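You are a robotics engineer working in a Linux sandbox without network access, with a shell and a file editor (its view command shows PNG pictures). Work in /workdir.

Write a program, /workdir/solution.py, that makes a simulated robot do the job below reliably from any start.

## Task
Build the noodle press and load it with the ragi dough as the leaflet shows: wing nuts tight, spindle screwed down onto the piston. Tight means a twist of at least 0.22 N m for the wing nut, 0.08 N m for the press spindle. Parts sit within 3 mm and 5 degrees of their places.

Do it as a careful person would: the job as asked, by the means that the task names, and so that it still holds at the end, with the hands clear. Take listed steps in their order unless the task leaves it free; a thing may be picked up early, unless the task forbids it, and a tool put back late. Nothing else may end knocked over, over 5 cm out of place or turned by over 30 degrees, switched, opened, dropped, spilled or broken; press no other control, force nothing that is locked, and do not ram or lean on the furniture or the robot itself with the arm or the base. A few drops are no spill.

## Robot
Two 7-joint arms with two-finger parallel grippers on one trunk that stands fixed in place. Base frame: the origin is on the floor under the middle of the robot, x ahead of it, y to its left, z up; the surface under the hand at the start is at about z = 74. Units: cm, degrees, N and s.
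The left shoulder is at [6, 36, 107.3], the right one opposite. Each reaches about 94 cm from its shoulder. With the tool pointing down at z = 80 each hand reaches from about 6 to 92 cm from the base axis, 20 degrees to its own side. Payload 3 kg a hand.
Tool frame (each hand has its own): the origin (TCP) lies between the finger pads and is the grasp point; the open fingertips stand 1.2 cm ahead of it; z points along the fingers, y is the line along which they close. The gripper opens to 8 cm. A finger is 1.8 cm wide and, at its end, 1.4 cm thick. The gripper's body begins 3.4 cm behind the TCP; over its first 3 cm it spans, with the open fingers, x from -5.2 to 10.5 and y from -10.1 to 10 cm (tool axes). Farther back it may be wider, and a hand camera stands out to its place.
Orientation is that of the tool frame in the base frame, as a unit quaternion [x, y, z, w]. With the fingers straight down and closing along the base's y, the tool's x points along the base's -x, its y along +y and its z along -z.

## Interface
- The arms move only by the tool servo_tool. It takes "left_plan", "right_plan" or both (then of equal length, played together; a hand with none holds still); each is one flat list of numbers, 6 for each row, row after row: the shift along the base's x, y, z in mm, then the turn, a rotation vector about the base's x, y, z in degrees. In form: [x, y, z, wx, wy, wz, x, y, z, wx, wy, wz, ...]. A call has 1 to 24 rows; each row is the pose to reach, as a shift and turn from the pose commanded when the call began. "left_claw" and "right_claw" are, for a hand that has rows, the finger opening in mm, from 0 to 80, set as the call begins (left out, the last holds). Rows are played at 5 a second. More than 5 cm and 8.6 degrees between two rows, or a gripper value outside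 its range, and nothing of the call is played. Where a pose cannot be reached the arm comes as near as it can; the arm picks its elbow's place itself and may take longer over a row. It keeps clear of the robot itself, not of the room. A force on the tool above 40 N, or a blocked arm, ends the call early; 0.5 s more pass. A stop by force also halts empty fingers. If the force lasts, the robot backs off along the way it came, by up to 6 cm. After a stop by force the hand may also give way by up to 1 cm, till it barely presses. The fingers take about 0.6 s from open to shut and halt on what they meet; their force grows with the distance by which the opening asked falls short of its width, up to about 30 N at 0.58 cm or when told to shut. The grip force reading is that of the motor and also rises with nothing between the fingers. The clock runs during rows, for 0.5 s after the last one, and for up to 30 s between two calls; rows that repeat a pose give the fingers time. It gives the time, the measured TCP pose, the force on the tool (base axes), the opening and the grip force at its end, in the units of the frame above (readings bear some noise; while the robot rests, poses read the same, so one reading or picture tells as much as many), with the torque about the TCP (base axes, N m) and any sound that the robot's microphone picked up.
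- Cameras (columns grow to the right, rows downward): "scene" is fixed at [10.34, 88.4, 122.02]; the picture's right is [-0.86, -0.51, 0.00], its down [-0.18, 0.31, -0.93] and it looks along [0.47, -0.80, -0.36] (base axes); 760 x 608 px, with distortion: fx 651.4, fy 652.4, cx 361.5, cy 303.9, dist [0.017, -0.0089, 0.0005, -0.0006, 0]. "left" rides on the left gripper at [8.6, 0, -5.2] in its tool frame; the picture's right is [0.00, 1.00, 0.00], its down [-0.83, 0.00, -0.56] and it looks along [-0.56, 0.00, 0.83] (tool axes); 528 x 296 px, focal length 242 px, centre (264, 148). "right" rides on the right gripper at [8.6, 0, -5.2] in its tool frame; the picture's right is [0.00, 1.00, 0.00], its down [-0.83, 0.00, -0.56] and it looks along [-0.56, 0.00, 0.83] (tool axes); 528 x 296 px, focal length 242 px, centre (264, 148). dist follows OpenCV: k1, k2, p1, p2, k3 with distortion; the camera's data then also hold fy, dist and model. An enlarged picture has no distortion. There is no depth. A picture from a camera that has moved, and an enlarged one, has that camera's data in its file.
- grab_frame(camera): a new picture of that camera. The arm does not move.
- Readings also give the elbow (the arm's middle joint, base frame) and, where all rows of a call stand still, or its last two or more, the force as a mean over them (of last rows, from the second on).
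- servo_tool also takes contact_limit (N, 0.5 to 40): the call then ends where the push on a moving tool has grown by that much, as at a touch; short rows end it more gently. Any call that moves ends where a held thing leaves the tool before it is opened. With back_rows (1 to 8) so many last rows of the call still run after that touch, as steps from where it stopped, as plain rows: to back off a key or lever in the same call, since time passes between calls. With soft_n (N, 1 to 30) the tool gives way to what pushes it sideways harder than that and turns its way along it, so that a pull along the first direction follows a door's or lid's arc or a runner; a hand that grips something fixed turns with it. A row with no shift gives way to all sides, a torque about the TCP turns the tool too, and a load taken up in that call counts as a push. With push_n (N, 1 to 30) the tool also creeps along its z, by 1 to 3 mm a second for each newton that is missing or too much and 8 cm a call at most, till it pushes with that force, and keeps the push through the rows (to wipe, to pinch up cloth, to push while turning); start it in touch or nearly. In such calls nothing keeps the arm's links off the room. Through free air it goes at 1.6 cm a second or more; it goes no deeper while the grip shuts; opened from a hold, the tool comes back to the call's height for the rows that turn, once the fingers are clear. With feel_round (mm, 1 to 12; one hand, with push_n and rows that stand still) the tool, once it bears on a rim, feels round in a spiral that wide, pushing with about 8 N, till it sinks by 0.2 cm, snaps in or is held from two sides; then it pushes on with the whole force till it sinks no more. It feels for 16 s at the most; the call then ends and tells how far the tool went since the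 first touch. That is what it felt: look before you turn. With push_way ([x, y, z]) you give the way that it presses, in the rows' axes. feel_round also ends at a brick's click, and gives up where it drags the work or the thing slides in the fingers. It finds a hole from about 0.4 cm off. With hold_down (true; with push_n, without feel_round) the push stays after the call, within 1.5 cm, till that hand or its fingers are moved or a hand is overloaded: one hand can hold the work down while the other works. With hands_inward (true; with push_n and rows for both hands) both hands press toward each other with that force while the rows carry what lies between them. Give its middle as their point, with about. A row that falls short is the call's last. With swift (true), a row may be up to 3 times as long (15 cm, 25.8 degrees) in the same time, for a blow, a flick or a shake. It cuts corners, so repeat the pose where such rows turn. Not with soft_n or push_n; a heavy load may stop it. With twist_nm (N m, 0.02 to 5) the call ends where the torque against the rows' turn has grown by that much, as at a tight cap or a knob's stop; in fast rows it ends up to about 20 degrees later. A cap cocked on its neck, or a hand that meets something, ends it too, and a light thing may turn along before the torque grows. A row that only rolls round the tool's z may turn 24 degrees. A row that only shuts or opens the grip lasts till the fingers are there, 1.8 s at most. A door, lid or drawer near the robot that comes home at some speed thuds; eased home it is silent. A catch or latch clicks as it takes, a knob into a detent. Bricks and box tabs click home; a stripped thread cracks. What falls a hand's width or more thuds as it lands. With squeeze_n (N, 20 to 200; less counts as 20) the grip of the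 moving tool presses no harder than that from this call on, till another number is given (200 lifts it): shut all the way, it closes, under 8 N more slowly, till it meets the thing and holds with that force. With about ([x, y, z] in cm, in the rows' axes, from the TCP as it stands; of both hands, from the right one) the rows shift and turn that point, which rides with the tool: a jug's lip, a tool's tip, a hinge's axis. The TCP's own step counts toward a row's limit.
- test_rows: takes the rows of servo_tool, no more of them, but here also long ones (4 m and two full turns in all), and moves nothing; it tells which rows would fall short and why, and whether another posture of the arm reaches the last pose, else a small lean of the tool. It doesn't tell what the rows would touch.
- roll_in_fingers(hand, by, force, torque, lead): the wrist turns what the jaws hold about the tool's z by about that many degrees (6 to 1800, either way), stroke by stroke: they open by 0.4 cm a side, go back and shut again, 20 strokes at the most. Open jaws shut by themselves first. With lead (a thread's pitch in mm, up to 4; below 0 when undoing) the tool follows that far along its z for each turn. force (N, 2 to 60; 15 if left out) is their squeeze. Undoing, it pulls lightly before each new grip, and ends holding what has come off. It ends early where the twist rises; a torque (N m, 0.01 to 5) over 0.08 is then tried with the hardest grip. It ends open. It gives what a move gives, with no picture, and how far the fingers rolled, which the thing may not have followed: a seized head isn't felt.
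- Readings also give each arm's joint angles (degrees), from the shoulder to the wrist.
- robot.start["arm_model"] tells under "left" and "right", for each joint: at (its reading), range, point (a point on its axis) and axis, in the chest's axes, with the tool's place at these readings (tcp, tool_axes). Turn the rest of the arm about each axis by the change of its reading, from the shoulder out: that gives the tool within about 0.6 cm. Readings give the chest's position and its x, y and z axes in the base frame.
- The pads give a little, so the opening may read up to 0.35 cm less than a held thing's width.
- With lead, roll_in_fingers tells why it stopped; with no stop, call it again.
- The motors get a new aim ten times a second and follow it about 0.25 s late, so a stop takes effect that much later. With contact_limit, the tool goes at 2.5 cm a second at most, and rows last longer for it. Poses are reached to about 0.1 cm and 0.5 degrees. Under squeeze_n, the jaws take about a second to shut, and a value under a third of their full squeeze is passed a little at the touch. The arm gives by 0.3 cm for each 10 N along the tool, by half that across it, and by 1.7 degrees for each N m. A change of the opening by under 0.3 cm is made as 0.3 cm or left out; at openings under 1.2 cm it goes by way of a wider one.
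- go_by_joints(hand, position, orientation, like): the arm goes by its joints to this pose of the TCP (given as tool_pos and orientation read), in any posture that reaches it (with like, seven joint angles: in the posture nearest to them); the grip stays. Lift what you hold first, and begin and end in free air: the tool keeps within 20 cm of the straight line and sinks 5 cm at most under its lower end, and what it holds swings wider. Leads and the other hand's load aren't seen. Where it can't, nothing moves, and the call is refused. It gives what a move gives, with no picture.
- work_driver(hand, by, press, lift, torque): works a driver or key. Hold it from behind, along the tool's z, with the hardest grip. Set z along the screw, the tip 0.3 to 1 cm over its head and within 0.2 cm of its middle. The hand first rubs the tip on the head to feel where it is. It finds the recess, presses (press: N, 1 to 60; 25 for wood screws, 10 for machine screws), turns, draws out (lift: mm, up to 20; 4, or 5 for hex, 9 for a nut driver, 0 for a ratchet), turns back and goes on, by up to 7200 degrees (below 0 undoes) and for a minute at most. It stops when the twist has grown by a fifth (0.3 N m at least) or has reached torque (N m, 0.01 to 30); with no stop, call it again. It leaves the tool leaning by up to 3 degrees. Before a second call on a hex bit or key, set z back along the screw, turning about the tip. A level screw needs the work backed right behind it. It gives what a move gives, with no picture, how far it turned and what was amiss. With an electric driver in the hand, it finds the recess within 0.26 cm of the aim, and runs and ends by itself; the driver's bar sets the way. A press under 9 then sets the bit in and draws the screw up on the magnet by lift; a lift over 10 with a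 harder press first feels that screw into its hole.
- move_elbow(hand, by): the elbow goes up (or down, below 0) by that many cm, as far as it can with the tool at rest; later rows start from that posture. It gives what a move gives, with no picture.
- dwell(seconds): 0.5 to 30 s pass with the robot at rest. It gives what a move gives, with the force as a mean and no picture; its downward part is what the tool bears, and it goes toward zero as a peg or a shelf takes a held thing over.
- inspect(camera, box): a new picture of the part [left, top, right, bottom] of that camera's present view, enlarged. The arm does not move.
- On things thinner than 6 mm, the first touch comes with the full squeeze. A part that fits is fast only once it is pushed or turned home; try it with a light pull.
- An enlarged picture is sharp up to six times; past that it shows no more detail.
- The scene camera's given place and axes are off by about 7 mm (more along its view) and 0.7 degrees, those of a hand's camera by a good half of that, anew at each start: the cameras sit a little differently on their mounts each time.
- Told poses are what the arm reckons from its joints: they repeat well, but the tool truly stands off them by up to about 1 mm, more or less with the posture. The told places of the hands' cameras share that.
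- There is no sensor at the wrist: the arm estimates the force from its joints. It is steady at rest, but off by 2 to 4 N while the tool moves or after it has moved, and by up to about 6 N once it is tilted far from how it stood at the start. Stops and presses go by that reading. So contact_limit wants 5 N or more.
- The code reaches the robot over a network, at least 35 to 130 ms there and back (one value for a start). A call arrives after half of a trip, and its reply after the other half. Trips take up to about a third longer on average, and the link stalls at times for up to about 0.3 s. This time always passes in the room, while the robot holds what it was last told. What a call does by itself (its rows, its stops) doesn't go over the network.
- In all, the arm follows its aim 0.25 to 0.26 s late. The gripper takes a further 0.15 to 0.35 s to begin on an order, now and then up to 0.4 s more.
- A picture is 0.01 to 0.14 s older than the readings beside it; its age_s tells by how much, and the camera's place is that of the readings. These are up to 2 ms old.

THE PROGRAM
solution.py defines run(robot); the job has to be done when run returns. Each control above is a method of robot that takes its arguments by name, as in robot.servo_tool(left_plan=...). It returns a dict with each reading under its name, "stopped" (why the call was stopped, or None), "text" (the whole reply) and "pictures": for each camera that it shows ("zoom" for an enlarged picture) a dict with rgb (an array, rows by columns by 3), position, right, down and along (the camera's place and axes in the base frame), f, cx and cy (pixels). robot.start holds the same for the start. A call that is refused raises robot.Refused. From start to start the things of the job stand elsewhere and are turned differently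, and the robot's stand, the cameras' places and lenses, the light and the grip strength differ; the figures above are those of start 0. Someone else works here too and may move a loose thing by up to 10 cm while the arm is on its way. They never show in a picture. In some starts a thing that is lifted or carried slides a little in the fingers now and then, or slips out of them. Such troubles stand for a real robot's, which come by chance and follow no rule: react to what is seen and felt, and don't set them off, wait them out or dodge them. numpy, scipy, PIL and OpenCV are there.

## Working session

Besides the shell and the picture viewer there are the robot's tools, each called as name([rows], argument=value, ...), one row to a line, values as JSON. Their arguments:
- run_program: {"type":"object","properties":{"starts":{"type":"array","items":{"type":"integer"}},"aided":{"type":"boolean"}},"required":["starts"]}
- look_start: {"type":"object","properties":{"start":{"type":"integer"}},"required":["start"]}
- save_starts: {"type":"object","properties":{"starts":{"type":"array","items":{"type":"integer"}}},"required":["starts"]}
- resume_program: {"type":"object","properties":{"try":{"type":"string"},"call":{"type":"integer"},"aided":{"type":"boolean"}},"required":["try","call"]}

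Start 0 reads:
clock: 0.0
left_tool_pos: [67.84, 14.17, 98.77]
left_orientation: [0.0, 1.0, -0.001, 0.0]
left_ft_force: [0.0, 0.0, 0.0]
left_wrist_torque: [0.0, 0.0, 0.0]
left_finger_gap: 7.99
left_finger_force: 0.0
left_joint angles: [16.2, 23.1, 3.8, 99.4, -1.7, 57.5, 20.4]
left_elbow: [24.99, 29.9, 133.09]
right_tool_pos: [46.24, -30.14, 106.88]
right_orientation: [-0.001, 1.0, 0.001, 0.0]
right_ft_force: [0.0, 0.0, 0.0]
right_wrist_torque: [0.0, 0.0, 0.0]
right_finger_gap: 7.99
right_finger_force: 0.1
right_joint angles: [3.3, -24.6, 4.6, 144.3, 2.3, 60.2, 6.3]
right_elbow: [0.29, -35.71, 139.49]
chest position: [0.02, 0.0, 107.3]
chest axes: [[1.0, 0.0004, 0.0], [-0.0004, 1.0, 0.0], [0.0, 0.0, 1.0]]
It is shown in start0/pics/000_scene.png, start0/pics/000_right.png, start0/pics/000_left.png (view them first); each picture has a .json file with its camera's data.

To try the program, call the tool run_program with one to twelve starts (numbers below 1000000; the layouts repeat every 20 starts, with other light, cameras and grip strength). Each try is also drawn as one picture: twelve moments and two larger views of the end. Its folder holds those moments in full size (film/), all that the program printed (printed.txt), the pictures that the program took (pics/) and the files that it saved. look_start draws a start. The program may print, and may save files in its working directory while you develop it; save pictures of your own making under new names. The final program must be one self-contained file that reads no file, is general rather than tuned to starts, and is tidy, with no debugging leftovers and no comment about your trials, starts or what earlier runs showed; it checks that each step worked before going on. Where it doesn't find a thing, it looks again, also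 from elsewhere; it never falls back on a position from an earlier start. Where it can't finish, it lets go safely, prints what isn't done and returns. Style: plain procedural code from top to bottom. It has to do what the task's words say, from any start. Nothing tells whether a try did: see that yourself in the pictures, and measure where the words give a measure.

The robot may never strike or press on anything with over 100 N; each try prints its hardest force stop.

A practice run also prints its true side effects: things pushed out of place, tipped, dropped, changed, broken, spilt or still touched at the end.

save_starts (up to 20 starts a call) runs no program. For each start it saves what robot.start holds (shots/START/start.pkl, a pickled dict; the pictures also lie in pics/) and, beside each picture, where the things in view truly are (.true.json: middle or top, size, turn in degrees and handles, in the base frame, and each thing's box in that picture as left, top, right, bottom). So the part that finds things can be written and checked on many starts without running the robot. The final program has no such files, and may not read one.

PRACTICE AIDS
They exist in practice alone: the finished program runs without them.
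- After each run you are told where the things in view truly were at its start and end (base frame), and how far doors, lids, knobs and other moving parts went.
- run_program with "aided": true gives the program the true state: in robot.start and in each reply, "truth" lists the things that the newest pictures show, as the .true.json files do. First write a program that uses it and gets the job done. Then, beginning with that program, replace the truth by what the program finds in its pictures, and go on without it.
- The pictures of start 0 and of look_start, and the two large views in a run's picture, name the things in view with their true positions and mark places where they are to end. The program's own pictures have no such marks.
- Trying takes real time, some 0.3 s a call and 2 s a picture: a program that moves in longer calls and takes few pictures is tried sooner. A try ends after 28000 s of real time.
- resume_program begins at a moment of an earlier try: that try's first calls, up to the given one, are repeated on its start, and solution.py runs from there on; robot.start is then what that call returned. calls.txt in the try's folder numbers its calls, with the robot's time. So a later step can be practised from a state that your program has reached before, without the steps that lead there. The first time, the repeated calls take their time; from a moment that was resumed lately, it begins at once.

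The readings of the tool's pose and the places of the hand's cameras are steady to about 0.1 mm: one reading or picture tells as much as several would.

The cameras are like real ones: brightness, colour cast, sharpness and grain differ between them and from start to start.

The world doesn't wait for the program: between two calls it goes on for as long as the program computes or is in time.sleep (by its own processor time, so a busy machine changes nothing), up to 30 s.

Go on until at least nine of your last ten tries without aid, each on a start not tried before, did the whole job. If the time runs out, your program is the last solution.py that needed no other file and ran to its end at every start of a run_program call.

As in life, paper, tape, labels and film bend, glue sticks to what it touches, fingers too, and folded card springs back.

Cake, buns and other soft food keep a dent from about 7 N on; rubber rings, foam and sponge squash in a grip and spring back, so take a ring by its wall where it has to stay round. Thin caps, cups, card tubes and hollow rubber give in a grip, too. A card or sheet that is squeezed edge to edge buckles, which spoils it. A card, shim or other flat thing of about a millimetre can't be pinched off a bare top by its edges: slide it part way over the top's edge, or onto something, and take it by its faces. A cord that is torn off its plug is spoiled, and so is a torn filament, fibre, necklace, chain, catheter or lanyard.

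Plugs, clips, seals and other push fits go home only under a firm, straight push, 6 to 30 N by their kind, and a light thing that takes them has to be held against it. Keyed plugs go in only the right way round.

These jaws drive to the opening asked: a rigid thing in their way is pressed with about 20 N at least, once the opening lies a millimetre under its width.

```bash
cd /workdir && ls -laR . | head -50 && for f in start0/pics/*.json; do echo $f; cat $f; echo; done
```

```text
.:
total 16
drwxr-xr-x  4 agent agent 4096 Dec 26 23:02 .
drwxr-xr-x 22 root  root  4096 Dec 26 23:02 ..
drwxr-xr-x  2 agent agent 4096 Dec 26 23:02 pics
drwxr-xr-x  3 agent agent 4096 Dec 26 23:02 start0

./pics:
total 8
drwxr-xr-x 2 agent agent 4096 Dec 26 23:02 .
drwxr-xr-x 4 agent agent 4096 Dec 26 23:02 ..

./start0:
total 12
drwxr-xr-x 3 agent agent 4096 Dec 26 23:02 .
drwxr-xr-x 4 agent agent 4096 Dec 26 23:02 ..
drwxr-xr-x 2 agent agent 4096 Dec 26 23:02 pics

./start0/pics:
total 1004
drwxr-xr-x 2 agent agent   4096 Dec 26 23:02 .
drwxr-xr-x 3 agent agent   4096 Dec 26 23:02 ..
-rw-r--r-- 1 agent agent    193 Jan  1  1970 000_left.json
-rw-r--r-- 1 agent agent 189540 Jan  1  1970 000_left.png
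-rw-r--r-- 1 agent agent    194 Jan  1  1970 000_right.json
-rw-r--r-- 1 agent agent 211369 Jan  1  1970 000_right.png
-rw-r--r-- 1 agent agent    274 Jan  1  1970 000_scene.json
-rw-r--r-- 1 agent agent 598144 Jan  1  1970 000_scene.png
start0/pics/000_left.json
{"position": [59.26, 14.17, 104.06], "right": [0.0018, 1.0, -0.0021], "down": [0.8264, -0.0003, 0.563], "along": [0.563, -0.0027, -0.8264], "f": 241.9, "cx": 264.0, "cy": 148.0, "age_s": 0.031}
start0/pics/000_right.json
{"position": [37.59, -30.14, 112.11], "right": [-0.0013, 1.0, 0.0009], "down": [0.8265, 0.0006, 0.5628], "along": [0.5628, 0.0014, -0.8265], "f": 241.9, "cx": 264.0, "cy": 148.0, "age_s": 0.022}
start0/pics/000_scene.json
{"position": [10.34, 88.4, 122.02], "right": [-0.8616, -0.5076, 0.0], "down": [-0.1843, 0.3129, -0.9317], "along": [0.4729, -0.8028, -0.3632], "f": 651.4, "cx": 361.5, "cy": 303.9, "fy": 652.4, "dist": [0.017, -0.0089, 0.0005, -0.0006, 0], "model": "radial", "age_s": 0.092}
```

View /workdir/start0/pics/000_scene.png

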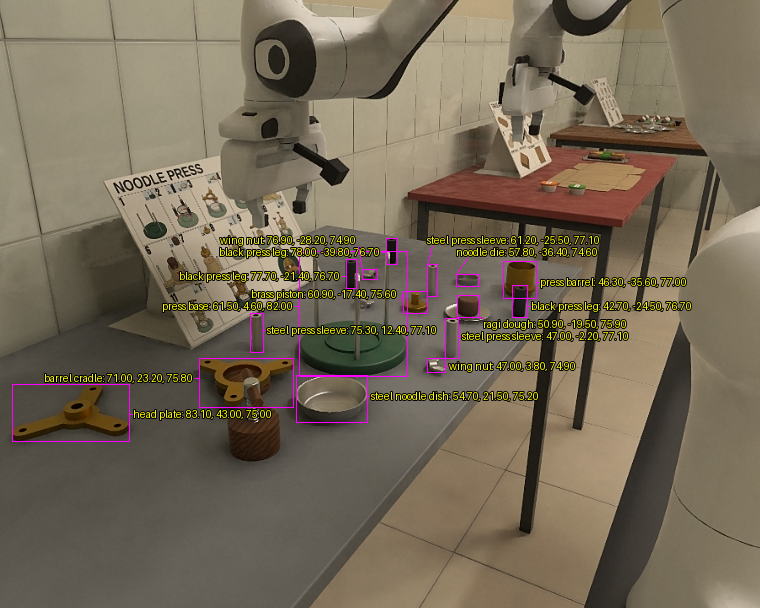

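View /workdir/start0/pics/000_right.png

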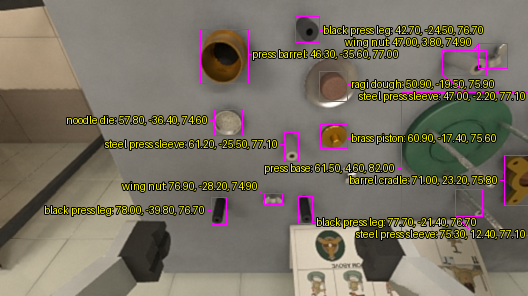

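View /workdir/start0/pics/000_left.png

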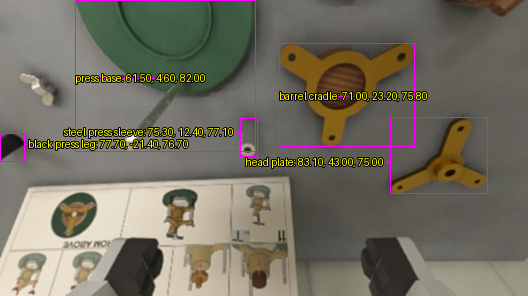

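save_starts(starts=[0,1,2,3,4,5,6,7,8,9,10,11,12,13,14,15,16,17,18,19])

```text
shots/0: start.pkl, pics/000_scene.true.json, pics/000_right.true.json, pics/000_left.true.json
shots/1: start.pkl, pics/000_scene.true.json, pics/000_right.true.json, pics/000_left.true.json
shots/2: start.pkl, pics/000_scene.true.json, pics/000_right.true.json, pics/000_left.true.json
shots/3: start.pkl, pics/000_scene.true.json, pics/000_right.true.json, pics/000_left.true.json
shots/4: start.pkl, pics/000_scene.true.json, pics/000_right.true.json, pics/000_left.true.json
shots/5: start.pkl, pics/000_scene.true.json, pics/000_right.true.json, pics/000_left.true.json
shots/6: start.pkl, pics/000_scene.true.json, pics/000_right.true.json, pics/000_left.true.json
shots/7: start.pkl, pics/000_scene.true.json, pics/000_right.true.json, pics/000_left.true.json
shots/8: start.pkl, pics/000_scene.true.json, pics/000_right.true.json, pics/000_left.true.json
shots/9: start.pkl, pics/000_scene.true.json, pics/000_right.true.json, pics/000_left.true.json
shots/10: start.pkl, pics/000_scene.true.json, pics/000_right.true.json, pics/000_left.true.json
shots/11: start.pkl, pics/000_scene.true.json, pics/000_right.true.json, pics/000_left.true.json
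shots/12: start.pkl, pics/000_scene.true.json, pics/000_right.true.json, pics/000_left.true.json
shots/13: start.pkl, pics/000_scene.true.json, pics/000_right.true.json, pics/000_left.true.json
shots/14: start.pkl, pics/000_scene.true.json, pics/000_right.true.json, pics/000_left.true.json
shots/15: start.pkl, pics/000_scene.true.json, pics/000_right.true.json, pics/000_left.true.json
shots/16: start.pkl, pics/000_scene.true.json, pics/000_right.true.json, pics/000_left.true.json
shots/17: start.pkl, pics/000_scene.true.json, pics/000_right.true.json, pics/000_left.true.json
shots/18: start.pkl, pics/000_scene.true.json, pics/000_right.true.json, pics/000_left.true.json
shots/19: start.pkl, pics/000_scene.true.json, pics/000_right.true.json, pics/000_left.true.json
```

```bash
cd /workdir && ls -R shots | head -30; cat shots/0/pics/*.true.json | head -200; nproc; free -g; python3 -c "import cv2, scipy, numpy, sys; print(cv2.__version__, scipy.__version__, numpy.__version__, sys.version)"; pip list 2>/dev/null
```

```text
shots:
0
1
10
11
12
13
14
15
16
17
18
19
2
3
4
5
6
7
8
9

shots/0:
pics
start.pkl

shots/0/pics:
000_left.json
000_left.png
000_left.true.json
{"time_s": 0.0, "things": [{"name": "press base", "centre": [61.5, 4.6, 82.0], "size": [17.6, 17.6, 15.9], "yaw": -84.0, "tilt": 0, "foot_top_z": [74.0, 89.9], "box": [75, 0, 255, 151]}, {"name": "steel noodle dish", "centre": [54.7, 21.5, 75.2], "size": [10.0, 9.8, 2.4], "yaw": -91.0, "tilt": 0, "foot_top_z": [74.0, 76.4]}, {"name": "barrel cradle", "centre": [71.0, 23.2, 75.8], "size": [14.4, 12.8, 0.8], "yaw": -90.0, "tilt": 0, "foot_top_z": [75.4, 76.2], "box": [279, 43, 414, 146]}, {"name": "head plate", "centre": [83.1, 43.0, 75.0], "size": [14.4, 12.8, 2.0], "yaw": -24.0, "tilt": 0, "foot_top_z": [74.0, 76.0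], "box": [390, 117, 487, 193]}, {"name": "press barrel", "centre": [46.3, -35.6, 77.0], "size": [6.5, 6.2, 6.0], "yaw": 74.0, "tilt": 0, "foot_top_z": [74.0, 80.0]}, {"name": "noodle die", "centre": [57.8, -36.4, 74.6], "size": [4.7, 4.6, 1.2], "yaw": 49.0, "tilt": 0, "foot_top_z": [74.0, 75.2]}, {"name": "ragi dough", "centre": [50.9, -19.5, 75.9], "size": [3.9, 3.9, 3.1], "yaw": -99.0, "tilt": 0, "foot_top_z": [74.4, 77.5]}, {"name": "brass piston", "centre": [60.9, -17.4, 75.6], "size": [4.7, 4.7, 3.2], "yaw": -152.0, "tilt": 0, "foot_top_z": [74.0, 77.2]}, {"name": "black press leg", "centre": [77.7, -21.4, 76.7], "size": [2.3, 2.2, 5.5], "yaw": 113.0, "tilt": 0, "foot_top_z": [74.0, 79.5], "box": [0, 133, 24, 161]}, {"name": "steel press sleeve", "centre": [75.3, 12.4, 77.1], "size": [1.8, 1.7, 6.2], "yaw": 64.0, "tilt": 0, "foot_top_z": [74.0, 80.2], "box": [240, 118, 257, 156]}, {"name": "black press leg", "centre": [42.7, -24.5, 76.7], "size": [2.3, 2.2, 5.5], "yaw": 101.0, "tilt": 0, "foot_top_z": [74.0, 79.5]}, {"name": "steel press sleeve", "centre": [47.0, -2.2, 77.1], "size": [1.8, 1.7, 6.2], "yaw": 84.0, "tilt": 0, "foot_top_z": [74.0, 80.2]}, {"name": "black press leg", "centre": [78.0, -39.8, 76.7], "size": [2.3, 2.2, 5.5], "yaw": 31.0, "tilt": 0, "foot_top_z": [74.0, 79.5]}, {"name": "steel press sleeve", "centre": [61.2, -25.5, 77.1], "size": [1.8, 1.7, 6.2], "yaw": 66.0, "tilt": 0, "foot_top_z": [74.0, 80.2]}, {"name": "wing nut", "centre": [76.9, -28.2, 74.9], "size": [4.1, 1.7, 2.1], "yaw": 93.0, "tilt": 90, "foot_top_z": [74.0, 75.7]}, {"name": "wing nut", "centre": [47.0, 3.8, 74.9], "size": [4.1, 1.7, 2.1], "yaw": -50.0, "tilt": 90, "foot_top_z": [74.0, 75.7]}]}{"time_s": 0.0, "things": [{"name": "press base", "centre": [61.5, 4.6, 82.0], "size":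 [17.6, 17.6, 15.9], "yaw": -84.0, "tilt": 0, "foot_top_z": [74.0, 89.9], "box": [401, 92, 528, 235]}, {"name": "steel noodle dish", "centre": [54.7, 21.5, 75.2], "size": [10.0, 9.8, 2.4], "yaw": -91.0, "tilt": 0, "foot_top_z": [74.0, 76.4]}, {"name": "barrel cradle", "centre": [71.0, 23.2, 75.8], "size": [14.4, 12.8, 0.8], "yaw": -90.0, "tilt": 0, "foot_top_z": [75.4, 76.2], "box": [504, 155, 528, 205]}, {"name": "head plate", "centre": [83.1, 43.0, 75.0], "size": [14.4, 12.8, 2.0], "yaw": -24.0, "tilt": 0, "foot_top_z": [74.0, 76.0]}, {"name": "press barrel", "centre": [46.3, -35.6, 77.0], "size": [6.5, 6.2, 6.0], "yaw": 74.0, "tilt": 0, "foot_top_z": [74.0, 80.0], "box": [200, 29, 248, 83]}, {"name": "noodle die", "centre": [57.8, -36.4, 74.6], "size": [4.7, 4.6, 1.2], "yaw": 49.0, "tilt": 0, "foot_top_z": [74.0, 75.2], "box": [214, 109, 242, 135]}, {"name": "ragi dough", "centre": [50.9, -19.5, 75.9], "size": [3.9, 3.9, 3.1], "yaw": -99.0, "tilt": 0, "foot_top_z": [74.4, 77.5], "box": [319, 71, 347, 101]}, {"name": "brass piston", "centre": [60.9, -17.4, 75.6], "size": [4.7, 4.7, 3.2], "yaw": -152.0, "tilt": 0, "foot_top_z": [74.0, 77.2], "box": [320, 124, 347, 148]}, {"name": "black press leg", "centre": [77.7, -21.4, 76.7], "size": [2.3, 2.2, 5.5], "yaw": 113.0, "tilt": 0, "foot_top_z": [74.0, 79.5], "box": [298, 196, 312, 223]}, {"name": "steel press sleeve", "centre": [75.3, 12.4, 77.1], "size": [1.8, 1.7, 6.2], "yaw": 64.0, "tilt": 0, "foot_top_z": [74.0, 80.2], "box": [455, 189, 482, 216]}, {"name": "black press leg", "centre": [42.7, -24.5, 76.7], "size": [2.3, 2.2, 5.5], "yaw": 101.0, "tilt": 0, "foot_top_z": [74.0, 79.5], "box": [295, 16, 319, 42]}, {"name": "steel press sleeve", "centre": [47.0, -2.2, 77.1], "size": [1.8, 1.7, 6.2], "yaw": 84.0, "tilt": 0,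 "foot_top_z": [74.0, 80.2], "box": [442, 50, 486, 75]}, {"name": "black press leg", "centre": [78.0, -39.8, 76.7], "size": [2.3, 2.2, 5.5], "yaw": 31.0, "tilt": 0, "foot_top_z": [74.0, 79.5], "box": [211, 197, 226, 224]}, {"name": "steel press sleeve", "centre": [61.2, -25.5, 77.1], "size": [1.8, 1.7, 6.2], "yaw": 66.0, "tilt": 0, "foot_top_z": [74.0, 80.2], "box": [284, 132, 298, 161]}, {"name": "wing nut", "centre": [76.9, -28.2, 74.9], "size": [4.1, 1.7, 2.1], "yaw": 93.0, "tilt": 90, "foot_top_z": [74.0, 75.7], "box": [264, 193, 282, 204]}, {"name": "wing nut", "centre": [47.0, 3.8, 74.9], "size": [4.1, 1.7, 2.1], "yaw": -50.0, "tilt": 90, "foot_top_z": [74.0, 75.7], "box": [478, 43, 507, 68]}]}{"time_s": 0.0, "things": [{"name": "press base", "centre": [61.5, 4.6, 82.0], "size": [17.6, 17.6, 15.9], "yaw": -84.0, "tilt": 0, "foot_top_z": [74.0, 89.9], "box": [299, 251, 407, 376]}, {"name": "steel noodle dish", "centre": [54.7, 21.5, 75.2], "size": [10.0, 9.8, 2.4], "yaw": -91.0, "tilt": 0, "foot_top_z": [74.0, 76.4], "box": [296, 375, 367, 422]}, {"name": "barrel cradle", "centre": [71.0, 23.2, 75.8], "size": [14.4, 12.8, 0.8], "yaw": -90.0, "tilt": 0, "foot_top_z": [75.4, 76.2], "box": [199, 358, 293, 407]}, {"name": "head plate", "centre": [83.1, 43.0, 75.0], "size": [14.4, 12.8, 2.0], "yaw": -24.0, "tilt": 0, "foot_top_z": [74.0, 76.0], "box": [12, 384, 129, 441]}, {"name": "press barrel", "centre": [46.3, -35.6, 77.0], "size": [6.5, 6.2, 6.0], "yaw": 74.0, "tilt": 0, "foot_top_z": [74.0, 80.0], "box": [503, 261, 536, 298]}, {"name": "noodle die", "centre": [57.8, -36.4, 74.6], "size": [4.7, 4.6, 1.2], "yaw": 49.0, "tilt": 0, "foot_top_z": [74.0, 75.2], "box": [456, 274, 478, 286]}, {"name": "ragi dough", "centre": [50.9, -19.5, 75.9], "size": [3.9, 3.9, 3.1], "yaw":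 -99.0, "tilt": 0, "foot_top_z": [74.4, 77.5], "box": [457, 295, 479, 317]}, {"name": "brass piston", "centre": [60.9, -17.4, 75.6], "size": [4.7, 4.7, 3.2], "yaw": -152.0, "tilt": 0, "foot_top_z": [74.0, 77.2], "box": [403, 291, 427, 313]}, {"name": "black press leg", "centre": [77.7, -21.4, 76.7], "size": [2.3, 2.2, 5.5], "yaw": 113.0, "tilt": 0, "foot_top_z": [74.0, 79.5], "box": [346, 259, 356, 288]}, {"name": "steel press sleeve", "centre": [75.3, 12.4, 77.1], "size": [1.8, 1.7, 6.2], "yaw": 64.0, "tilt": 0, "foot_top_z": [74.0, 80.2], "box": [250, 313, 263, 352]}, {"name": "black press leg", "centre": [42.7, -24.5, 76.7], "size": [2.3, 2.2, 5.5], "yaw": 101.0, "tilt": 0, "foot_top_z": [74.0, 79.5], "box": [512, 285, 527, 317]}, {"name": "steel press sleeve", "centre": [47.0, -2.2, 77.1], "size": [1.8, 1.7, 6.2], "yaw": 84.0, "tilt": 0, "foot_top_z": [74.0, 80.2], "box": [445, 318, 458, 358]}, {"name": "black press leg", "centre": [78.0, -39.8, 76.7], "size": [2.3, 2.2, 5.5], "yaw": 31.0, "tilt": 0, "foot_top_z": [74.0, 79.5], "box": [386, 238, 397, 264]}, {"name": "steel press sleeve", "centre": [61.2, -25.5, 77.1], "size": [1.8, 1.7, 6.2], "yaw": 66.0, "tilt": 0, "foot_top_z": [74.0, 80.2], "box": [427, 264, 437, 296]}, {"name": "wing nut", "centre": [76.9, -28.2, 74.9], "size": [4.1, 1.7, 2.1], "yaw": 93.0, "tilt": 90, "foot_top_z": [74.0, 75.7], "box": [362, 269, 377, 279]}, {"name": "wing nut", "centre": [47.0, 3.8, 74.9], "size": [4.1, 1.7, 2.1], "yaw": -50.0, "tilt": 90, "foot_top_z": [74.0, 75.7], "box": [427, 358, 445, 372]}]}2
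               total        used        free      shared  buff/cache   available
Mem:               3           0           3           0           0           3
Swap:              0           0           0
4.12.0 1.16.1 2.3.5 3.13.15 (main, Aug  5 2026, 12:25:43) [GCC 15.3.0]
```

```bash
cd /workdir && cat > truth.py <<'E'
import json,sys,glob
for s in map(int,sys.argv[1:]):
    print('== start',s)
    seen=set()
    for cam in ('scene','left','right'):
        d=json.load(open(f'shots/{s}/pics/000_{cam}.true.json'))
        for t in d['things']:
            k=(t['name'],tuple(t['centre']))
            if k in seen: continue
            seen.add(k)
            print({k:v for k,v in t.items() if k!='box'})
E
python3 truth.py 0 1 2; python3 -c "
import pickle
d=pickle.load(open('shots/0/start.pkl','rb'))
for k,v in d.items():
    if k=='pictures':
        for c,p in v.items(): print(c,{a:(b if a!='rgb' else b.shape) for a,b in p.items()})
    else: print(k,v)
"; ls shots/0/pics; python3 -m pip list 2>/dev/null; which gcc g++ cc
```

```text
== start 0
{'name': 'press base', 'centre': [61.5, 4.6, 82.0], 'size': [17.6, 17.6, 15.9], 'yaw': -84.0, 'tilt': 0, 'foot_top_z': [74.0, 89.9]}
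{'name': 'steel noodle dish', 'centre': [54.7, 21.5, 75.2], 'size': [10.0, 9.8, 2.4], 'yaw': -91.0, 'tilt': 0, 'foot_top_z': [74.0, 76.4]}
{'name': 'barrel cradle', 'centre': [71.0, 23.2, 75.8], 'size': [14.4, 12.8, 0.8], 'yaw': -90.0, 'tilt': 0, 'foot_top_z': [75.4, 76.2]}
{'name': 'head plate', 'centre': [83.1, 43.0, 75.0], 'size': [14.4, 12.8, 2.0], 'yaw': -24.0, 'tilt': 0, 'foot_top_z': [74.0, 76.0]}
{'name': 'press barrel', 'centre': [46.3, -35.6, 77.0], 'size': [6.5, 6.2, 6.0], 'yaw': 74.0, 'tilt': 0, 'foot_top_z': [74.0, 80.0]}
{'name': 'noodle die', 'centre': [57.8, -36.4, 74.6], 'size': [4.7, 4.6, 1.2], 'yaw': 49.0, 'tilt': 0, 'foot_top_z': [74.0, 75.2]}
{'name': 'ragi dough', 'centre': [50.9, -19.5, 75.9], 'size': [3.9, 3.9, 3.1], 'yaw': -99.0, 'tilt': 0, 'foot_top_z': [74.4, 77.5]}
{'name': 'brass piston', 'centre': [60.9, -17.4, 75.6], 'size': [4.7, 4.7, 3.2], 'yaw': -152.0, 'tilt': 0, 'foot_top_z': [74.0, 77.2]}
{'name': 'black press leg', 'centre': [77.7, -21.4, 76.7], 'size': [2.3, 2.2, 5.5], 'yaw': 113.0, 'tilt': 0, 'foot_top_z': [74.0, 79.5]}
{'name': 'steel press sleeve', 'centre': [75.3, 12.4, 77.1], 'size': [1.8, 1.7, 6.2], 'yaw': 64.0, 'tilt': 0, 'foot_top_z': [74.0, 80.2]}
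{'name': 'black press leg', 'centre': [42.7, -24.5, 76.7], 'size': [2.3, 2.2, 5.5], 'yaw': 101.0, 'tilt': 0, 'foot_top_z': [74.0, 79.5]}
{'name': 'steel press sleeve', 'centre': [47.0, -2.2, 77.1], 'size': [1.8, 1.7, 6.2], 'yaw': 84.0, 'tilt': 0, 'foot_top_z': [74.0, 80.2]}
{'name': 'black press leg', 'centre': [78.0, -39.8, 76.7], 'size': [2.3, 2.2, 5.5], 'yaw': 31.0, 'tilt': 0, 'foot_top_z': [74.0, 79.5]}
{'name': 'steel press sleeve', 'centre': [61.2, -25.5, 77.1], 'size': [1.8, 1.7, 6.2], 'yaw': 66.0, 'tilt': 0, 'foot_top_z': [74.0, 80.2]}
{'name': 'wing nut', 'centre': [76.9, -28.2, 74.9], 'size': [4.1, 1.7, 2.1], 'yaw': 93.0, 'tilt': 90, 'foot_top_z': [74.0, 75.7]}
{'name': 'wing nut', 'centre': [47.0, 3.8, 74.9], 'size': [4.1, 1.7, 2.1], 'yaw': -50.0, 'tilt': 90, 'foot_top_z': [74.0, 75.7]}
== start 1
{'name': 'press base', 'centre': [58.3, 9.6, 82.0], 'size': [17.6, 17.6, 15.9], 'yaw': -90.0, 'tilt': 0, 'foot_top_z': [74.0, 89.9]}
{'name': 'steel noodle dish', 'centre': [39.7, 9.7, 75.2], 'size': [10.0, 9.8, 2.4], 'yaw': 136.0, 'tilt': 0, 'foot_top_z': [74.0, 76.4]}
{'name': 'barrel cradle', 'centre': [68.1, 28.3, 75.8], 'size': [14.4, 12.8, 0.8], 'yaw': -99.0, 'tilt': 0, 'foot_top_z': [75.4, 76.2]}
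{'name': 'head plate', 'centre': [79.6, 46.1, 75.0], 'size': [14.4, 12.8, 2.0], 'yaw': 2.0, 'tilt': 0, 'foot_top_z': [74.0, 76.0]}
{'name': 'press barrel', 'centre': [67.4, -18.2, 77.0], 'size': [6.5, 6.2, 6.0], 'yaw': -121.0, 'tilt': 0, 'foot_top_z': [74.0, 80.0]}
{'name': 'noodle die', 'centre': [56.3, -32.1, 74.6], 'size': [4.7, 4.6, 1.2], 'yaw': -39.0, 'tilt': 0, 'foot_top_z': [74.0, 75.2]}
{'name': 'ragi dough', 'centre': [43.3, -10.4, 75.9], 'size': [3.9, 3.9, 3.1], 'yaw': -70.0, 'tilt': 0, 'foot_top_z': [74.4, 77.5]}
{'name': 'brass piston', 'centre': [42.2, -24.2, 75.6], 'size': [4.7, 4.7, 3.2], 'yaw': -169.0, 'tilt': 0, 'foot_top_z': [74.0, 77.2]}
{'name': 'black press leg', 'centre': [37.1, -0.3, 76.7], 'size': [2.3, 2.2, 5.5], 'yaw': 18.0, 'tilt': 0, 'foot_top_z': [74.0, 79.5]}
{'name': 'steel press sleeve', 'centre': [74.9, -11.2, 77.1], 'size': [1.8, 1.7, 6.2], 'yaw': -157.0, 'tilt': 0, 'foot_top_z': [74.0, 80.2]}
{'name': 'black press leg', 'centre': [63.9, -25.6, 76.7], 'size': [2.3, 2.2, 5.5], 'yaw': -169.0, 'tilt': 0, 'foot_top_z': [74.0, 79.5]}
{'name': 'steel press sleeve', 'centre': [58.5, -13.2, 77.1], 'size': [1.8, 1.7, 6.2], 'yaw': -2.0, 'tilt': 0, 'foot_top_z': [74.0, 80.2]}
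{'name': 'black press leg', 'centre': [67.9, -10.2, 76.7], 'size': [2.3, 2.2, 5.5], 'yaw': 82.0, 'tilt': 0, 'foot_top_z': [74.0, 79.5]}
{'name': 'steel press sleeve', 'centre': [70.2, 8.4, 77.1], 'size': [1.8, 1.7, 6.2], 'yaw': 103.0, 'tilt': 0, 'foot_top_z': [74.0, 80.2]}
{'name': 'wing nut', 'centre': [47.2, 25.8, 74.9], 'size': [4.1, 1.7, 2.1], 'yaw': -103.0, 'tilt': 90, 'foot_top_z': [74.0, 75.7]}
{'name': 'wing nut', 'centre': [75.6, -20.1, 74.9], 'size': [4.1, 1.7, 2.1], 'yaw': -21.0, 'tilt': 90, 'foot_top_z': [74.0, 75.7]}
== start 2
{'name': 'press base', 'centre': [52.3, 19.8, 82.0], 'size': [17.6, 17.6, 15.9], 'yaw': -90.0, 'tilt': 0, 'foot_top_z': [74.0, 89.9]}
{'name': 'steel noodle dish', 'centre': [32.3, 31.4, 75.2], 'size': [10.0, 9.8, 2.4], 'yaw': 77.0, 'tilt': 0, 'foot_top_z': [74.0, 76.4]}
{'name': 'barrel cradle', 'centre': [56.8, 39.6, 75.8], 'size': [14.4, 12.8, 0.8], 'yaw': -76.0, 'tilt': 0, 'foot_top_z': [75.4, 76.2]}
{'name': 'head plate', 'centre': [61.9, 59.7, 75.0], 'size': [14.4, 12.8, 2.0], 'yaw': -46.0, 'tilt': 0, 'foot_top_z': [74.0, 76.0]}
{'name': 'press barrel', 'centre': [72.2, -12.5, 77.0], 'size': [6.5, 6.2, 6.0], 'yaw': 3.0, 'tilt': 0, 'foot_top_z': [74.0, 80.0]}
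{'name': 'noodle die', 'centre': [55.3, 2.3, 74.6], 'size': [4.7, 4.6, 1.2], 'yaw': 144.0, 'tilt': 0, 'foot_top_z': [74.0, 75.2]}
{'name': 'ragi dough', 'centre': [31.4, 7.3, 75.9], 'size': [3.9, 3.9, 3.1], 'yaw': -82.0, 'tilt': 0, 'foot_top_z': [74.4, 77.5]}
{'name': 'brass piston', 'centre': [44.5, 1.1, 75.6], 'size': [4.7, 4.7, 3.2], 'yaw': -48.0, 'tilt': 0, 'foot_top_z': [74.0, 77.2]}
{'name': 'black press leg', 'centre': [56.5, -13.3, 76.7], 'size': [2.3, 2.2, 5.5], 'yaw': -85.0, 'tilt': 0, 'foot_top_z': [74.0, 79.5]}
{'name': 'steel press sleeve', 'centre': [32.2, 22.1, 77.1], 'size': [1.8, 1.7, 6.2], 'yaw': -171.0, 'tilt': 0, 'foot_top_z': [74.0, 80.2]}
{'name': 'black press leg', 'centre': [58.5, -4.1, 76.7], 'size': [2.3, 2.2, 5.5], 'yaw': -168.0, 'tilt': 0, 'foot_top_z': [74.0, 79.5]}
{'name': 'steel press sleeve', 'centre': [37.1, -10.8, 77.1], 'size': [1.8, 1.7, 6.2], 'yaw': -25.0, 'tilt': 0, 'foot_top_z': [74.0, 80.2]}
{'name': 'black press leg', 'centre': [49.7, -16.3, 76.7], 'size': [2.3, 2.2, 5.5], 'yaw': -94.0, 'tilt': 0, 'foot_top_z': [74.0, 79.5]}
{'name': 'steel press sleeve', 'centre': [40.3, -6.3, 77.1], 'size': [1.8, 1.7, 6.2], 'yaw': 86.0, 'tilt': 0, 'foot_top_z': [74.0, 80.2]}
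{'name': 'wing nut', 'centre': [44.4, 33.7, 74.9], 'size': [4.1, 1.7, 2.1], 'yaw': 49.0, 'tilt': 90, 'foot_top_z': [74.0, 75.7]}
{'name': 'wing nut', 'centre': [42.1, -15.9, 74.9], 'size': [4.1, 1.7, 2.1], 'yaw': 41.0, 'tilt': 90, 'foot_top_z': [74.0, 75.7]}
stopped None
text clock: 0.0
left_tool_pos: [67.84, 14.17, 98.77]
left_orientation: [0.0, 1.0, -0.001, 0.0]
left_ft_force: [0.0, 0.0, 0.0]
left_wrist_torque: [0.0, 0.0, 0.0]
left_finger_gap: 7.99
left_finger_force: 0.0
left_joint angles: [16.2, 23.1, 3.8, 99.4, -1.7, 57.5, 20.4]
left_elbow: [24.99, 29.9, 133.09]
right_tool_pos: [46.24, -30.14, 106.88]
right_orientation: [-0.001, 1.0, 0.001, 0.0]
right_ft_force: [0.0, 0.0, 0.0]
right_wrist_torque: [0.0, 0.0, 0.0]
right_finger_gap: 7.99
right_finger_force: 0.1
right_joint angles: [3.3, -24.6, 4.6, 144.3, 2.3, 60.2, 6.3]
right_elbow: [0.29, -35.71, 139.49]
chest position: [0.02, 0.0, 107.3]
chest axes: [[1.0, 0.0004, 0.0], [-0.0004, 1.0, 0.0], [0.0, 0.0, 1.0]]
clock 0.0
left_tool_pos [67.84, 14.17, 98.77]
left_orientation [0.0, 1.0, -0.001, 0.0]
left_ft_force [0.0, 0.0, 0.0]
left_wrist_torque [0.0, 0.0, 0.0]
left_finger_gap 7.99
left_finger_force 0.0
left_joint angles [16.2, 23.1, 3.8, 99.4, -1.7, 57.5, 20.4]
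left_elbow [24.99, 29.9, 133.09]
right_tool_pos [46.24, -30.14, 106.88]
right_orientation [-0.001, 1.0, 0.001, 0.0]
right_ft_force [0.0, 0.0, 0.0]
right_wrist_torque [0.0, 0.0, 0.0]
right_finger_gap 7.99
right_finger_force 0.1
right_joint angles [3.3, -24.6, 4.6, 144.3, 2.3, 60.2, 6.3]
right_elbow [0.29, -35.71, 139.49]
chest position [0.02, 0.0, 107.3]
chest axes [[1.0, 0.0004, 0.0], [-0.0004, 1.0, 0.0], [0.0, 0.0, 1.0]]
scene {'position': array([ 10.34,  88.4 , 122.02]), 'right': array([-0.8616, -0.5076,  0.    ]), 'down': array([-0.1843,  0.3129, -0.9317]), 'along': array([ 0.4729, -0.8028, -0.3632]), 'f': 651.4, 'cx': 361.5, 'cy': 303.9, 'fy': 652.4, 'dist': array([ 0.017 , -0.0089,  0.0005, -0.0006,  0.    ]), 'model': 'radial', 'age_s': 0.092, 'rgb': (608, 760, 3)}
right {'position': array([ 37.59, -30.14, 112.11]), 'right': array([-1.3e-03,  1.0e+00,  9.0e-04]), 'down': array([8.265e-01, 6.000e-04, 5.628e-01]), 'along': array([ 0.5628,  0.0014, -0.8265]), 'f': 241.9, 'cx': 264.0, 'cy': 148.0, 'age_s': 0.022, 'rgb': (296, 528, 3)}
left {'position': array([ 59.26,  14.17, 104.06]), 'right': array([ 0.0018,  1.    , -0.0021]), 'down': array([ 8.264e-01, -3.000e-04,  5.630e-01]), 'along': array([ 0.563 , -0.0027, -0.8264]), 'f': 241.9, 'cx': 264.0, 'cy': 148.0, 'age_s': 0.031, 'rgb': (296, 528, 3)}
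arm_model {'left': {'at': [16.15, 23.1, 3.76, 99.43, -1.69, 57.46, 20.44], 'range': [[-164.0, 164.0], [-99.0, 99.0], [-164.0, 164.0], [6.0, 174.0], [-164.0, 164.0], [-33.0, 179.0], [-209.0, 119.0]], 'point': [[6.0, 36.0, 0.0], [6.0, 36.0, 0.0], [17.91, 32.55, 29.07], [25.03, 29.93, 25.84], [59.6, 17.24, 12.17], [59.6, 17.24, 12.17], [67.85, 14.14, 1.48]], 'axis': [[0.0, 0.0, -1.0], [0.2782, 0.9605, 0.0], [-0.3769, 0.1091, -0.9198], [0.3355, 0.9417, -0.0257], [-0.7899, 0.2961, 0.537], [0.3505, 0.9366, -0.0008], [-0.0007, 0.0011, 1.0]], 'slides': [False, False, False, False, False, False, False], 'tcp': [67.86, 14.13, -8.52], 'tool_axes': [[-1.0, 0.0012, -0.0007], [0.0013, 1.0, -0.0011], [0.0007, -0.0011, -1.0]]}, 'right': {'at': [3.33, -24.57, 4.56, 144.26, 2.29, 60.2, 6.25], 'range': [[-164.0, 164.0], [-99.0, 99.0], [-164.0, 164.0], [6.0, 174.0], [-164.0, 164.0], [-33.0, 179.0], [-209.0, 119.0]], 'point': [[6.0, -36.0, 0.0], [6.0, -36.0, 0.0], [-7.12, -36.76, 28.74], [0.31, -35.67, 32.16], [37.47, -31.19, 20.27], [37.47, -31.19, 20.27], [46.23, -30.2, 9.58]], 'axis': [[0.0, 0.0, 1.0], [-0.0581, 0.9983, 0.0], [-0.4152, -0.0242, 0.9094], [-0.1302, 0.9909, -0.0331], [0.8629, 0.0968, -0.496], [-0.1106, 0.9939, 0.0016], [0.0008, 0.0017, -1.0]], 'slides': [False, False, False, False, False, False, False], 'tcp': [46.24, -30.18, -0.42], 'tool_axes': [[-1.0, -0.0016, -0.0008], [-0.0016, 1.0, 0.0017], [0.0008, 0.0017, -1.0]]}}
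000_left.json
000_left.png
000_left.true.json
000_right.json
000_right.png
000_right.true.json
000_scene.json
000_scene.png
000_scene.true.jsonwhich: no gcc in (/usr/local/sbin:/usr/local/bin:/usr/sbin:/usr/bin:/sbin:/bin)
which: no g++ in (/usr/local/sbin:/usr/local/bin:/usr/sbin:/usr/bin:/sbin:/bin)
which: no cc in (/usr/local/sbin:/usr/local/bin:/usr/sbin:/usr/bin:/sbin:/bin)
```

```bash
cd /workdir && python3 -c "
import cv2,numpy as np
for k in range(2):
    ims=[cv2.imread(f'shots/{s}/pics/000_scene.png') for s in range(k*6,k*6+6)]
    ims=[cv2.resize(i,(640,512),interpolation=cv2.INTER_AREA) for i in ims]
    cv2.imwrite(f'/tmp/m{k}.png',np.vstack([np.hstack(ims[:3]),np.hstack(ims[3:])]))
"
```

```text
(no output)
```

View /tmp/m0.png

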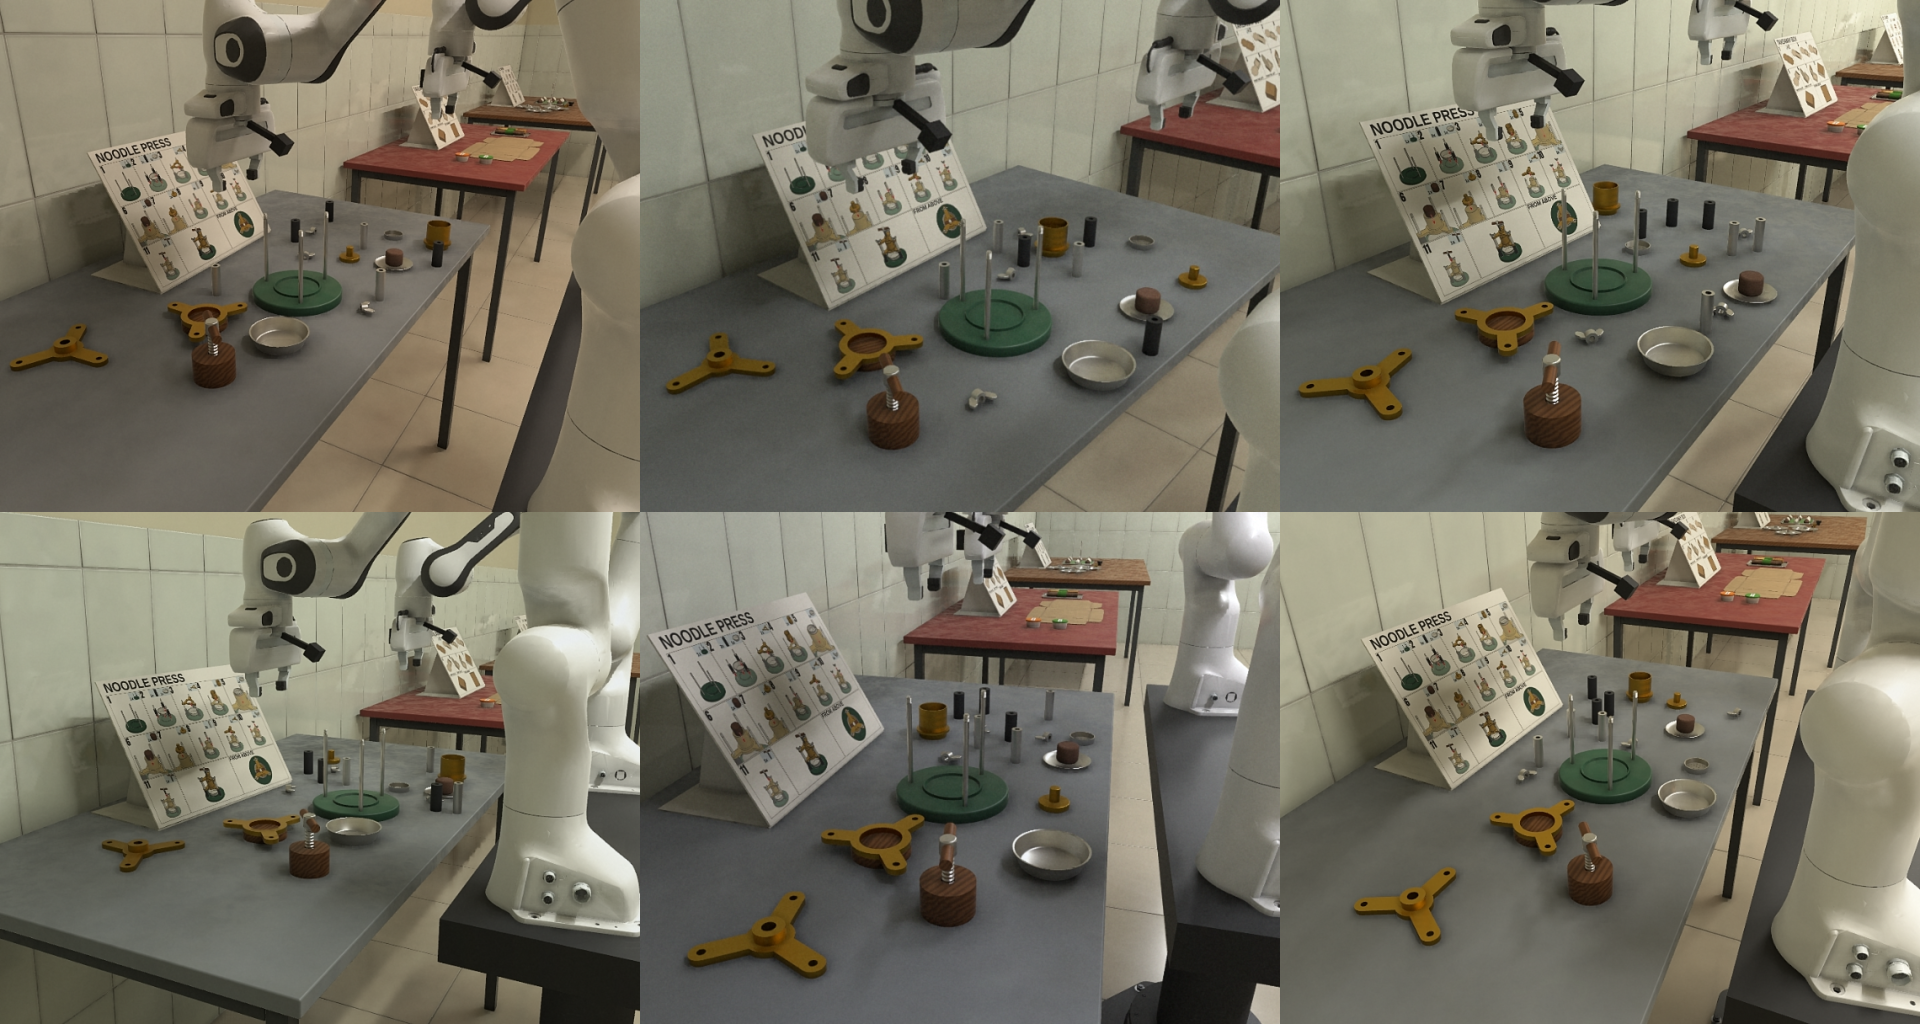

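```bash
cd /workdir && cat > solution.py <<'E'
import numpy as np, cv2, pickle
from scipy.spatial.transform import Rotation as R
def save(n,p):
    cv2.imwrite(n+'.png',p['rgb'][:,:,::-1]); print(n,{k:(v if k!='rgb' else v.shape) for k,v in p.items()})
def run(robot):
    print(robot.start.get('truth'))
    r=robot.servo_tool(left_plan=sum([[-25*i,10*i,30*i,0,0,0] for i in range(1,6)],[]))
    print(r['text']); print(r.keys()); print(r['pictures'].keys())
    r=robot.inspect(camera='scene',box=[100,145,330,350])
    print(r['text'])
    save('leaf_scene',r['pictures']['zoom'])
    r=robot.servo_tool(left_plan=sum([[0,-25*i,-10*i,0,-8*i,0] for i in range(1,9)],[]))
    print(r['text'])
    r=robot.grab_frame(camera='left')
    save('leaf_left',r['pictures']['left'])
    for i,b in enumerate([[130,0,400,150],[130,70,400,220]]):
        r=robot.inspect(camera='left',box=b)
        save('leaf_left%d'%i,r['pictures']['zoom'])
E
```

```text
(no output)
```

run_program(starts=[0], aided=true)

```text
start 0: the program ran to its end; ended at 5 s after 6 calls; force stops 0; side effects: none; picture: runs/002_start0/film.png
truly, at the start (base frame, cm): press base middle [61.5, 4.6, 82.0], turned -84.0 degrees; steel noodle dish middle [54.7, 21.5, 75.2], turned -91.0 degrees; barrel cradle middle [71.0, 23.2, 75.8], turned -90.0 degrees; head plate middle [83.1, 43.0, 75.0], turned -24.0 degrees; press barrel middle [46.3, -35.6, 77.0], turned 74.0 degrees; noodle die middle [57.8, -36.4, 74.6], turned 49.0 degrees; ragi dough middle [50.9, -19.5, 75.9], turned -99.0 degrees; brass piston middle [60.9, -17.4, 75.6], turned -152.0 degrees; black press leg middle [77.7, -21.4, 76.7], turned 113.0 degrees; steel press sleeve middle [75.3, 12.4, 77.1], turned 64.0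 degrees; black press leg middle [42.7, -24.5, 76.7], turned 101.0 degrees; steel press sleeve middle [47.0, -2.2, 77.1], turned 84.0 degrees; black press leg middle [78.0, -39.8, 76.7], turned 31.0 degrees; steel press sleeve middle [61.2, -25.5, 77.1], turned 66.0 degrees; wing nut middle [76.9, -28.2, 74.9], turned 93.0 degrees; wing nut middle [47.0, 3.8, 74.9], turned -50.0 degrees
truly, at the end (base frame, cm): press base middle [61.5, 4.6, 82.0], turned -84.0 degrees; steel noodle dish middle [54.7, 21.5, 75.2], turned -91.0 degrees; barrel cradle middle [71.0, 23.2, 75.8], turned -90.0 degrees; head plate middle [83.1, 43.0, 75.0], turned -24.0 degrees; press barrel middle [46.3, -35.6, 77.0], turned 74.0 degrees; noodle die middle [57.8, -36.4, 74.6], turned 49.0 degrees; ragi dough middle [50.9, -19.5, 75.9], turned -99.0 degrees; brass piston middle [60.9, -17.4, 75.6], turned -152.0 degrees; black press leg middle [77.7, -21.4, 76.7], turned 113.0 degrees; steel press sleeve middle [75.3, 12.4, 77.1], turned 64.0 degrees; black press leg middle [42.7, -24.5, 76.7], turned 101.0 degrees; steel press sleeve middle [47.0, -2.2, 77.1], turned 84.0 degrees; black press leg middle [78.0, -39.8, 76.7], turned 31.0 degrees; steel press sleeve middle [61.2, -25.5, 77.1], turned 66.0 degrees; wing nut middle [76.9, -28.2, 74.9], turned 93.0 degrees; wing nut middle [47.0, 3.8, 74.9], turned -50.0 degrees
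osition: [0.06, -0.01, 107.3]
chest axes: [[1.0, 0.0, -0.0004], [0.0, 1.0, 0.0001], [0.0004, -0.0001, 1.0]]
dict_keys(['stopped', 'text', 'clock', 'left_tool_pos', 'left_orientation', 'left_ft_force', 'left_wrist_torque', 'left_finger_gap', 'left_finger_force', 'left_joint angles', 'left_elbow', 'right_tool_pos', 'right_orientation', 'right_ft_force', 'right_wrist_torque', 'right_finger_gap', 'right_finger_force', 'right_joint angles', 'right_elbow', "left joints allow a turn about the tool's z of", 'chest position', 'chest axes', 'truth', 'pictures'])
dict_keys([])
2.97 times; it has an f, cx and cy of its own
leaf_scene {'position': array([ 10.34,  88.4 , 122.02]), 'right': array([-0.8616, -0.5076,  0.    ]), 'down': array([-0.1843,  0.3129, -0.9317]), 'along': array([ 0.4729, -0.8028, -0.3632]), 'f': 1931.5, 'cx': 813.0, 'cy': 470.1, 'age_s': 0.084, 'rgb': (607, 760, 3)}
clock: 5.0
left_tool_pos: [55.36, -0.84, 105.74]
left_orientation: [-0.001, 0.849, 0.0, 0.529]
left_ft_force: [3.6, 0.5, 1.3]
left_wrist_torque: [-0.23, -0.01, -0.2]
left_finger_gap: 7.99
left_finger_force: 0.2
left_joint angles: [-56.6, -51.2, 90.4, 137.0, -16.2, -5.8, 74.9]
left_elbow: [-0.71, 10.89, 127.03]
right_tool_pos: [46.23, -30.19, 106.88]
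right_orientation: [-0.001, 1.0, 0.001, 0.001]
right_ft_force: [-0.1, 0.8, 1.1]
right_wrist_torque: [-0.01, 0.08, -0.22]
right_finger_gap: 7.99
right_finger_force: 0.0
right_joint angles: [3.3, -24.6, 4.6, 144.2, 2.3, 60.2, 6.2]
right_elbow: [0.29, -35.71, 139.49]
left joints allow a turn about the tool's z of: [330.0, -120.0]
chest position: [0.02, -0.02, 107.3]
chest axes: [[1.0, 0.0, 0.0], [0.0, 1.0, 0.0001], [0.0, -0.0001, 1.0]]
leaf_left {'position': array([ 46.93,  -0.83, 100.35]), 'right': array([-2.0e-04,  1.0e+00, -1.8e-03]), 'down': array([-0.1406,  0.0017,  0.9901]), 'along': array([9.901e-01, 6.000e-04, 1.406e-01]), 'f': 241.9, 'cx': 264.0, 'cy': 148.0, 'age_s': 0.043, 'rgb': (296, 528, 3)}
leaf_left0 {'position': array([ 46.92,  -0.83, 100.36]), 'right': array([ 3.0e-04,  1.0e+00, -1.8e-03]), 'down': array([-0.1407,  0.0018,  0.9901]), 'along': array([ 0.9901, -0.    ,  0.1407]), 'f': 473.1, 'cx': 262.0, 'cy': 289.4, 'age_s': 0.033, 'rgb': (296, 528, 3)}
leaf_left1 {'position': array([ 46.92,  -0.84, 100.37]), 'right': array([ 5.0e-04,  1.0e+00, -1.7e-03]), 'down': array([-0.1407,  0.0017,  0.9901]), 'along': array([ 9.901e-01, -2.000e-04,  1.407e-01]), 'f': 473.1, 'cx': 262.0, 'cy': 153.9, 'age_s': 0.023, 'rgb': (296, 528, 3)}
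```

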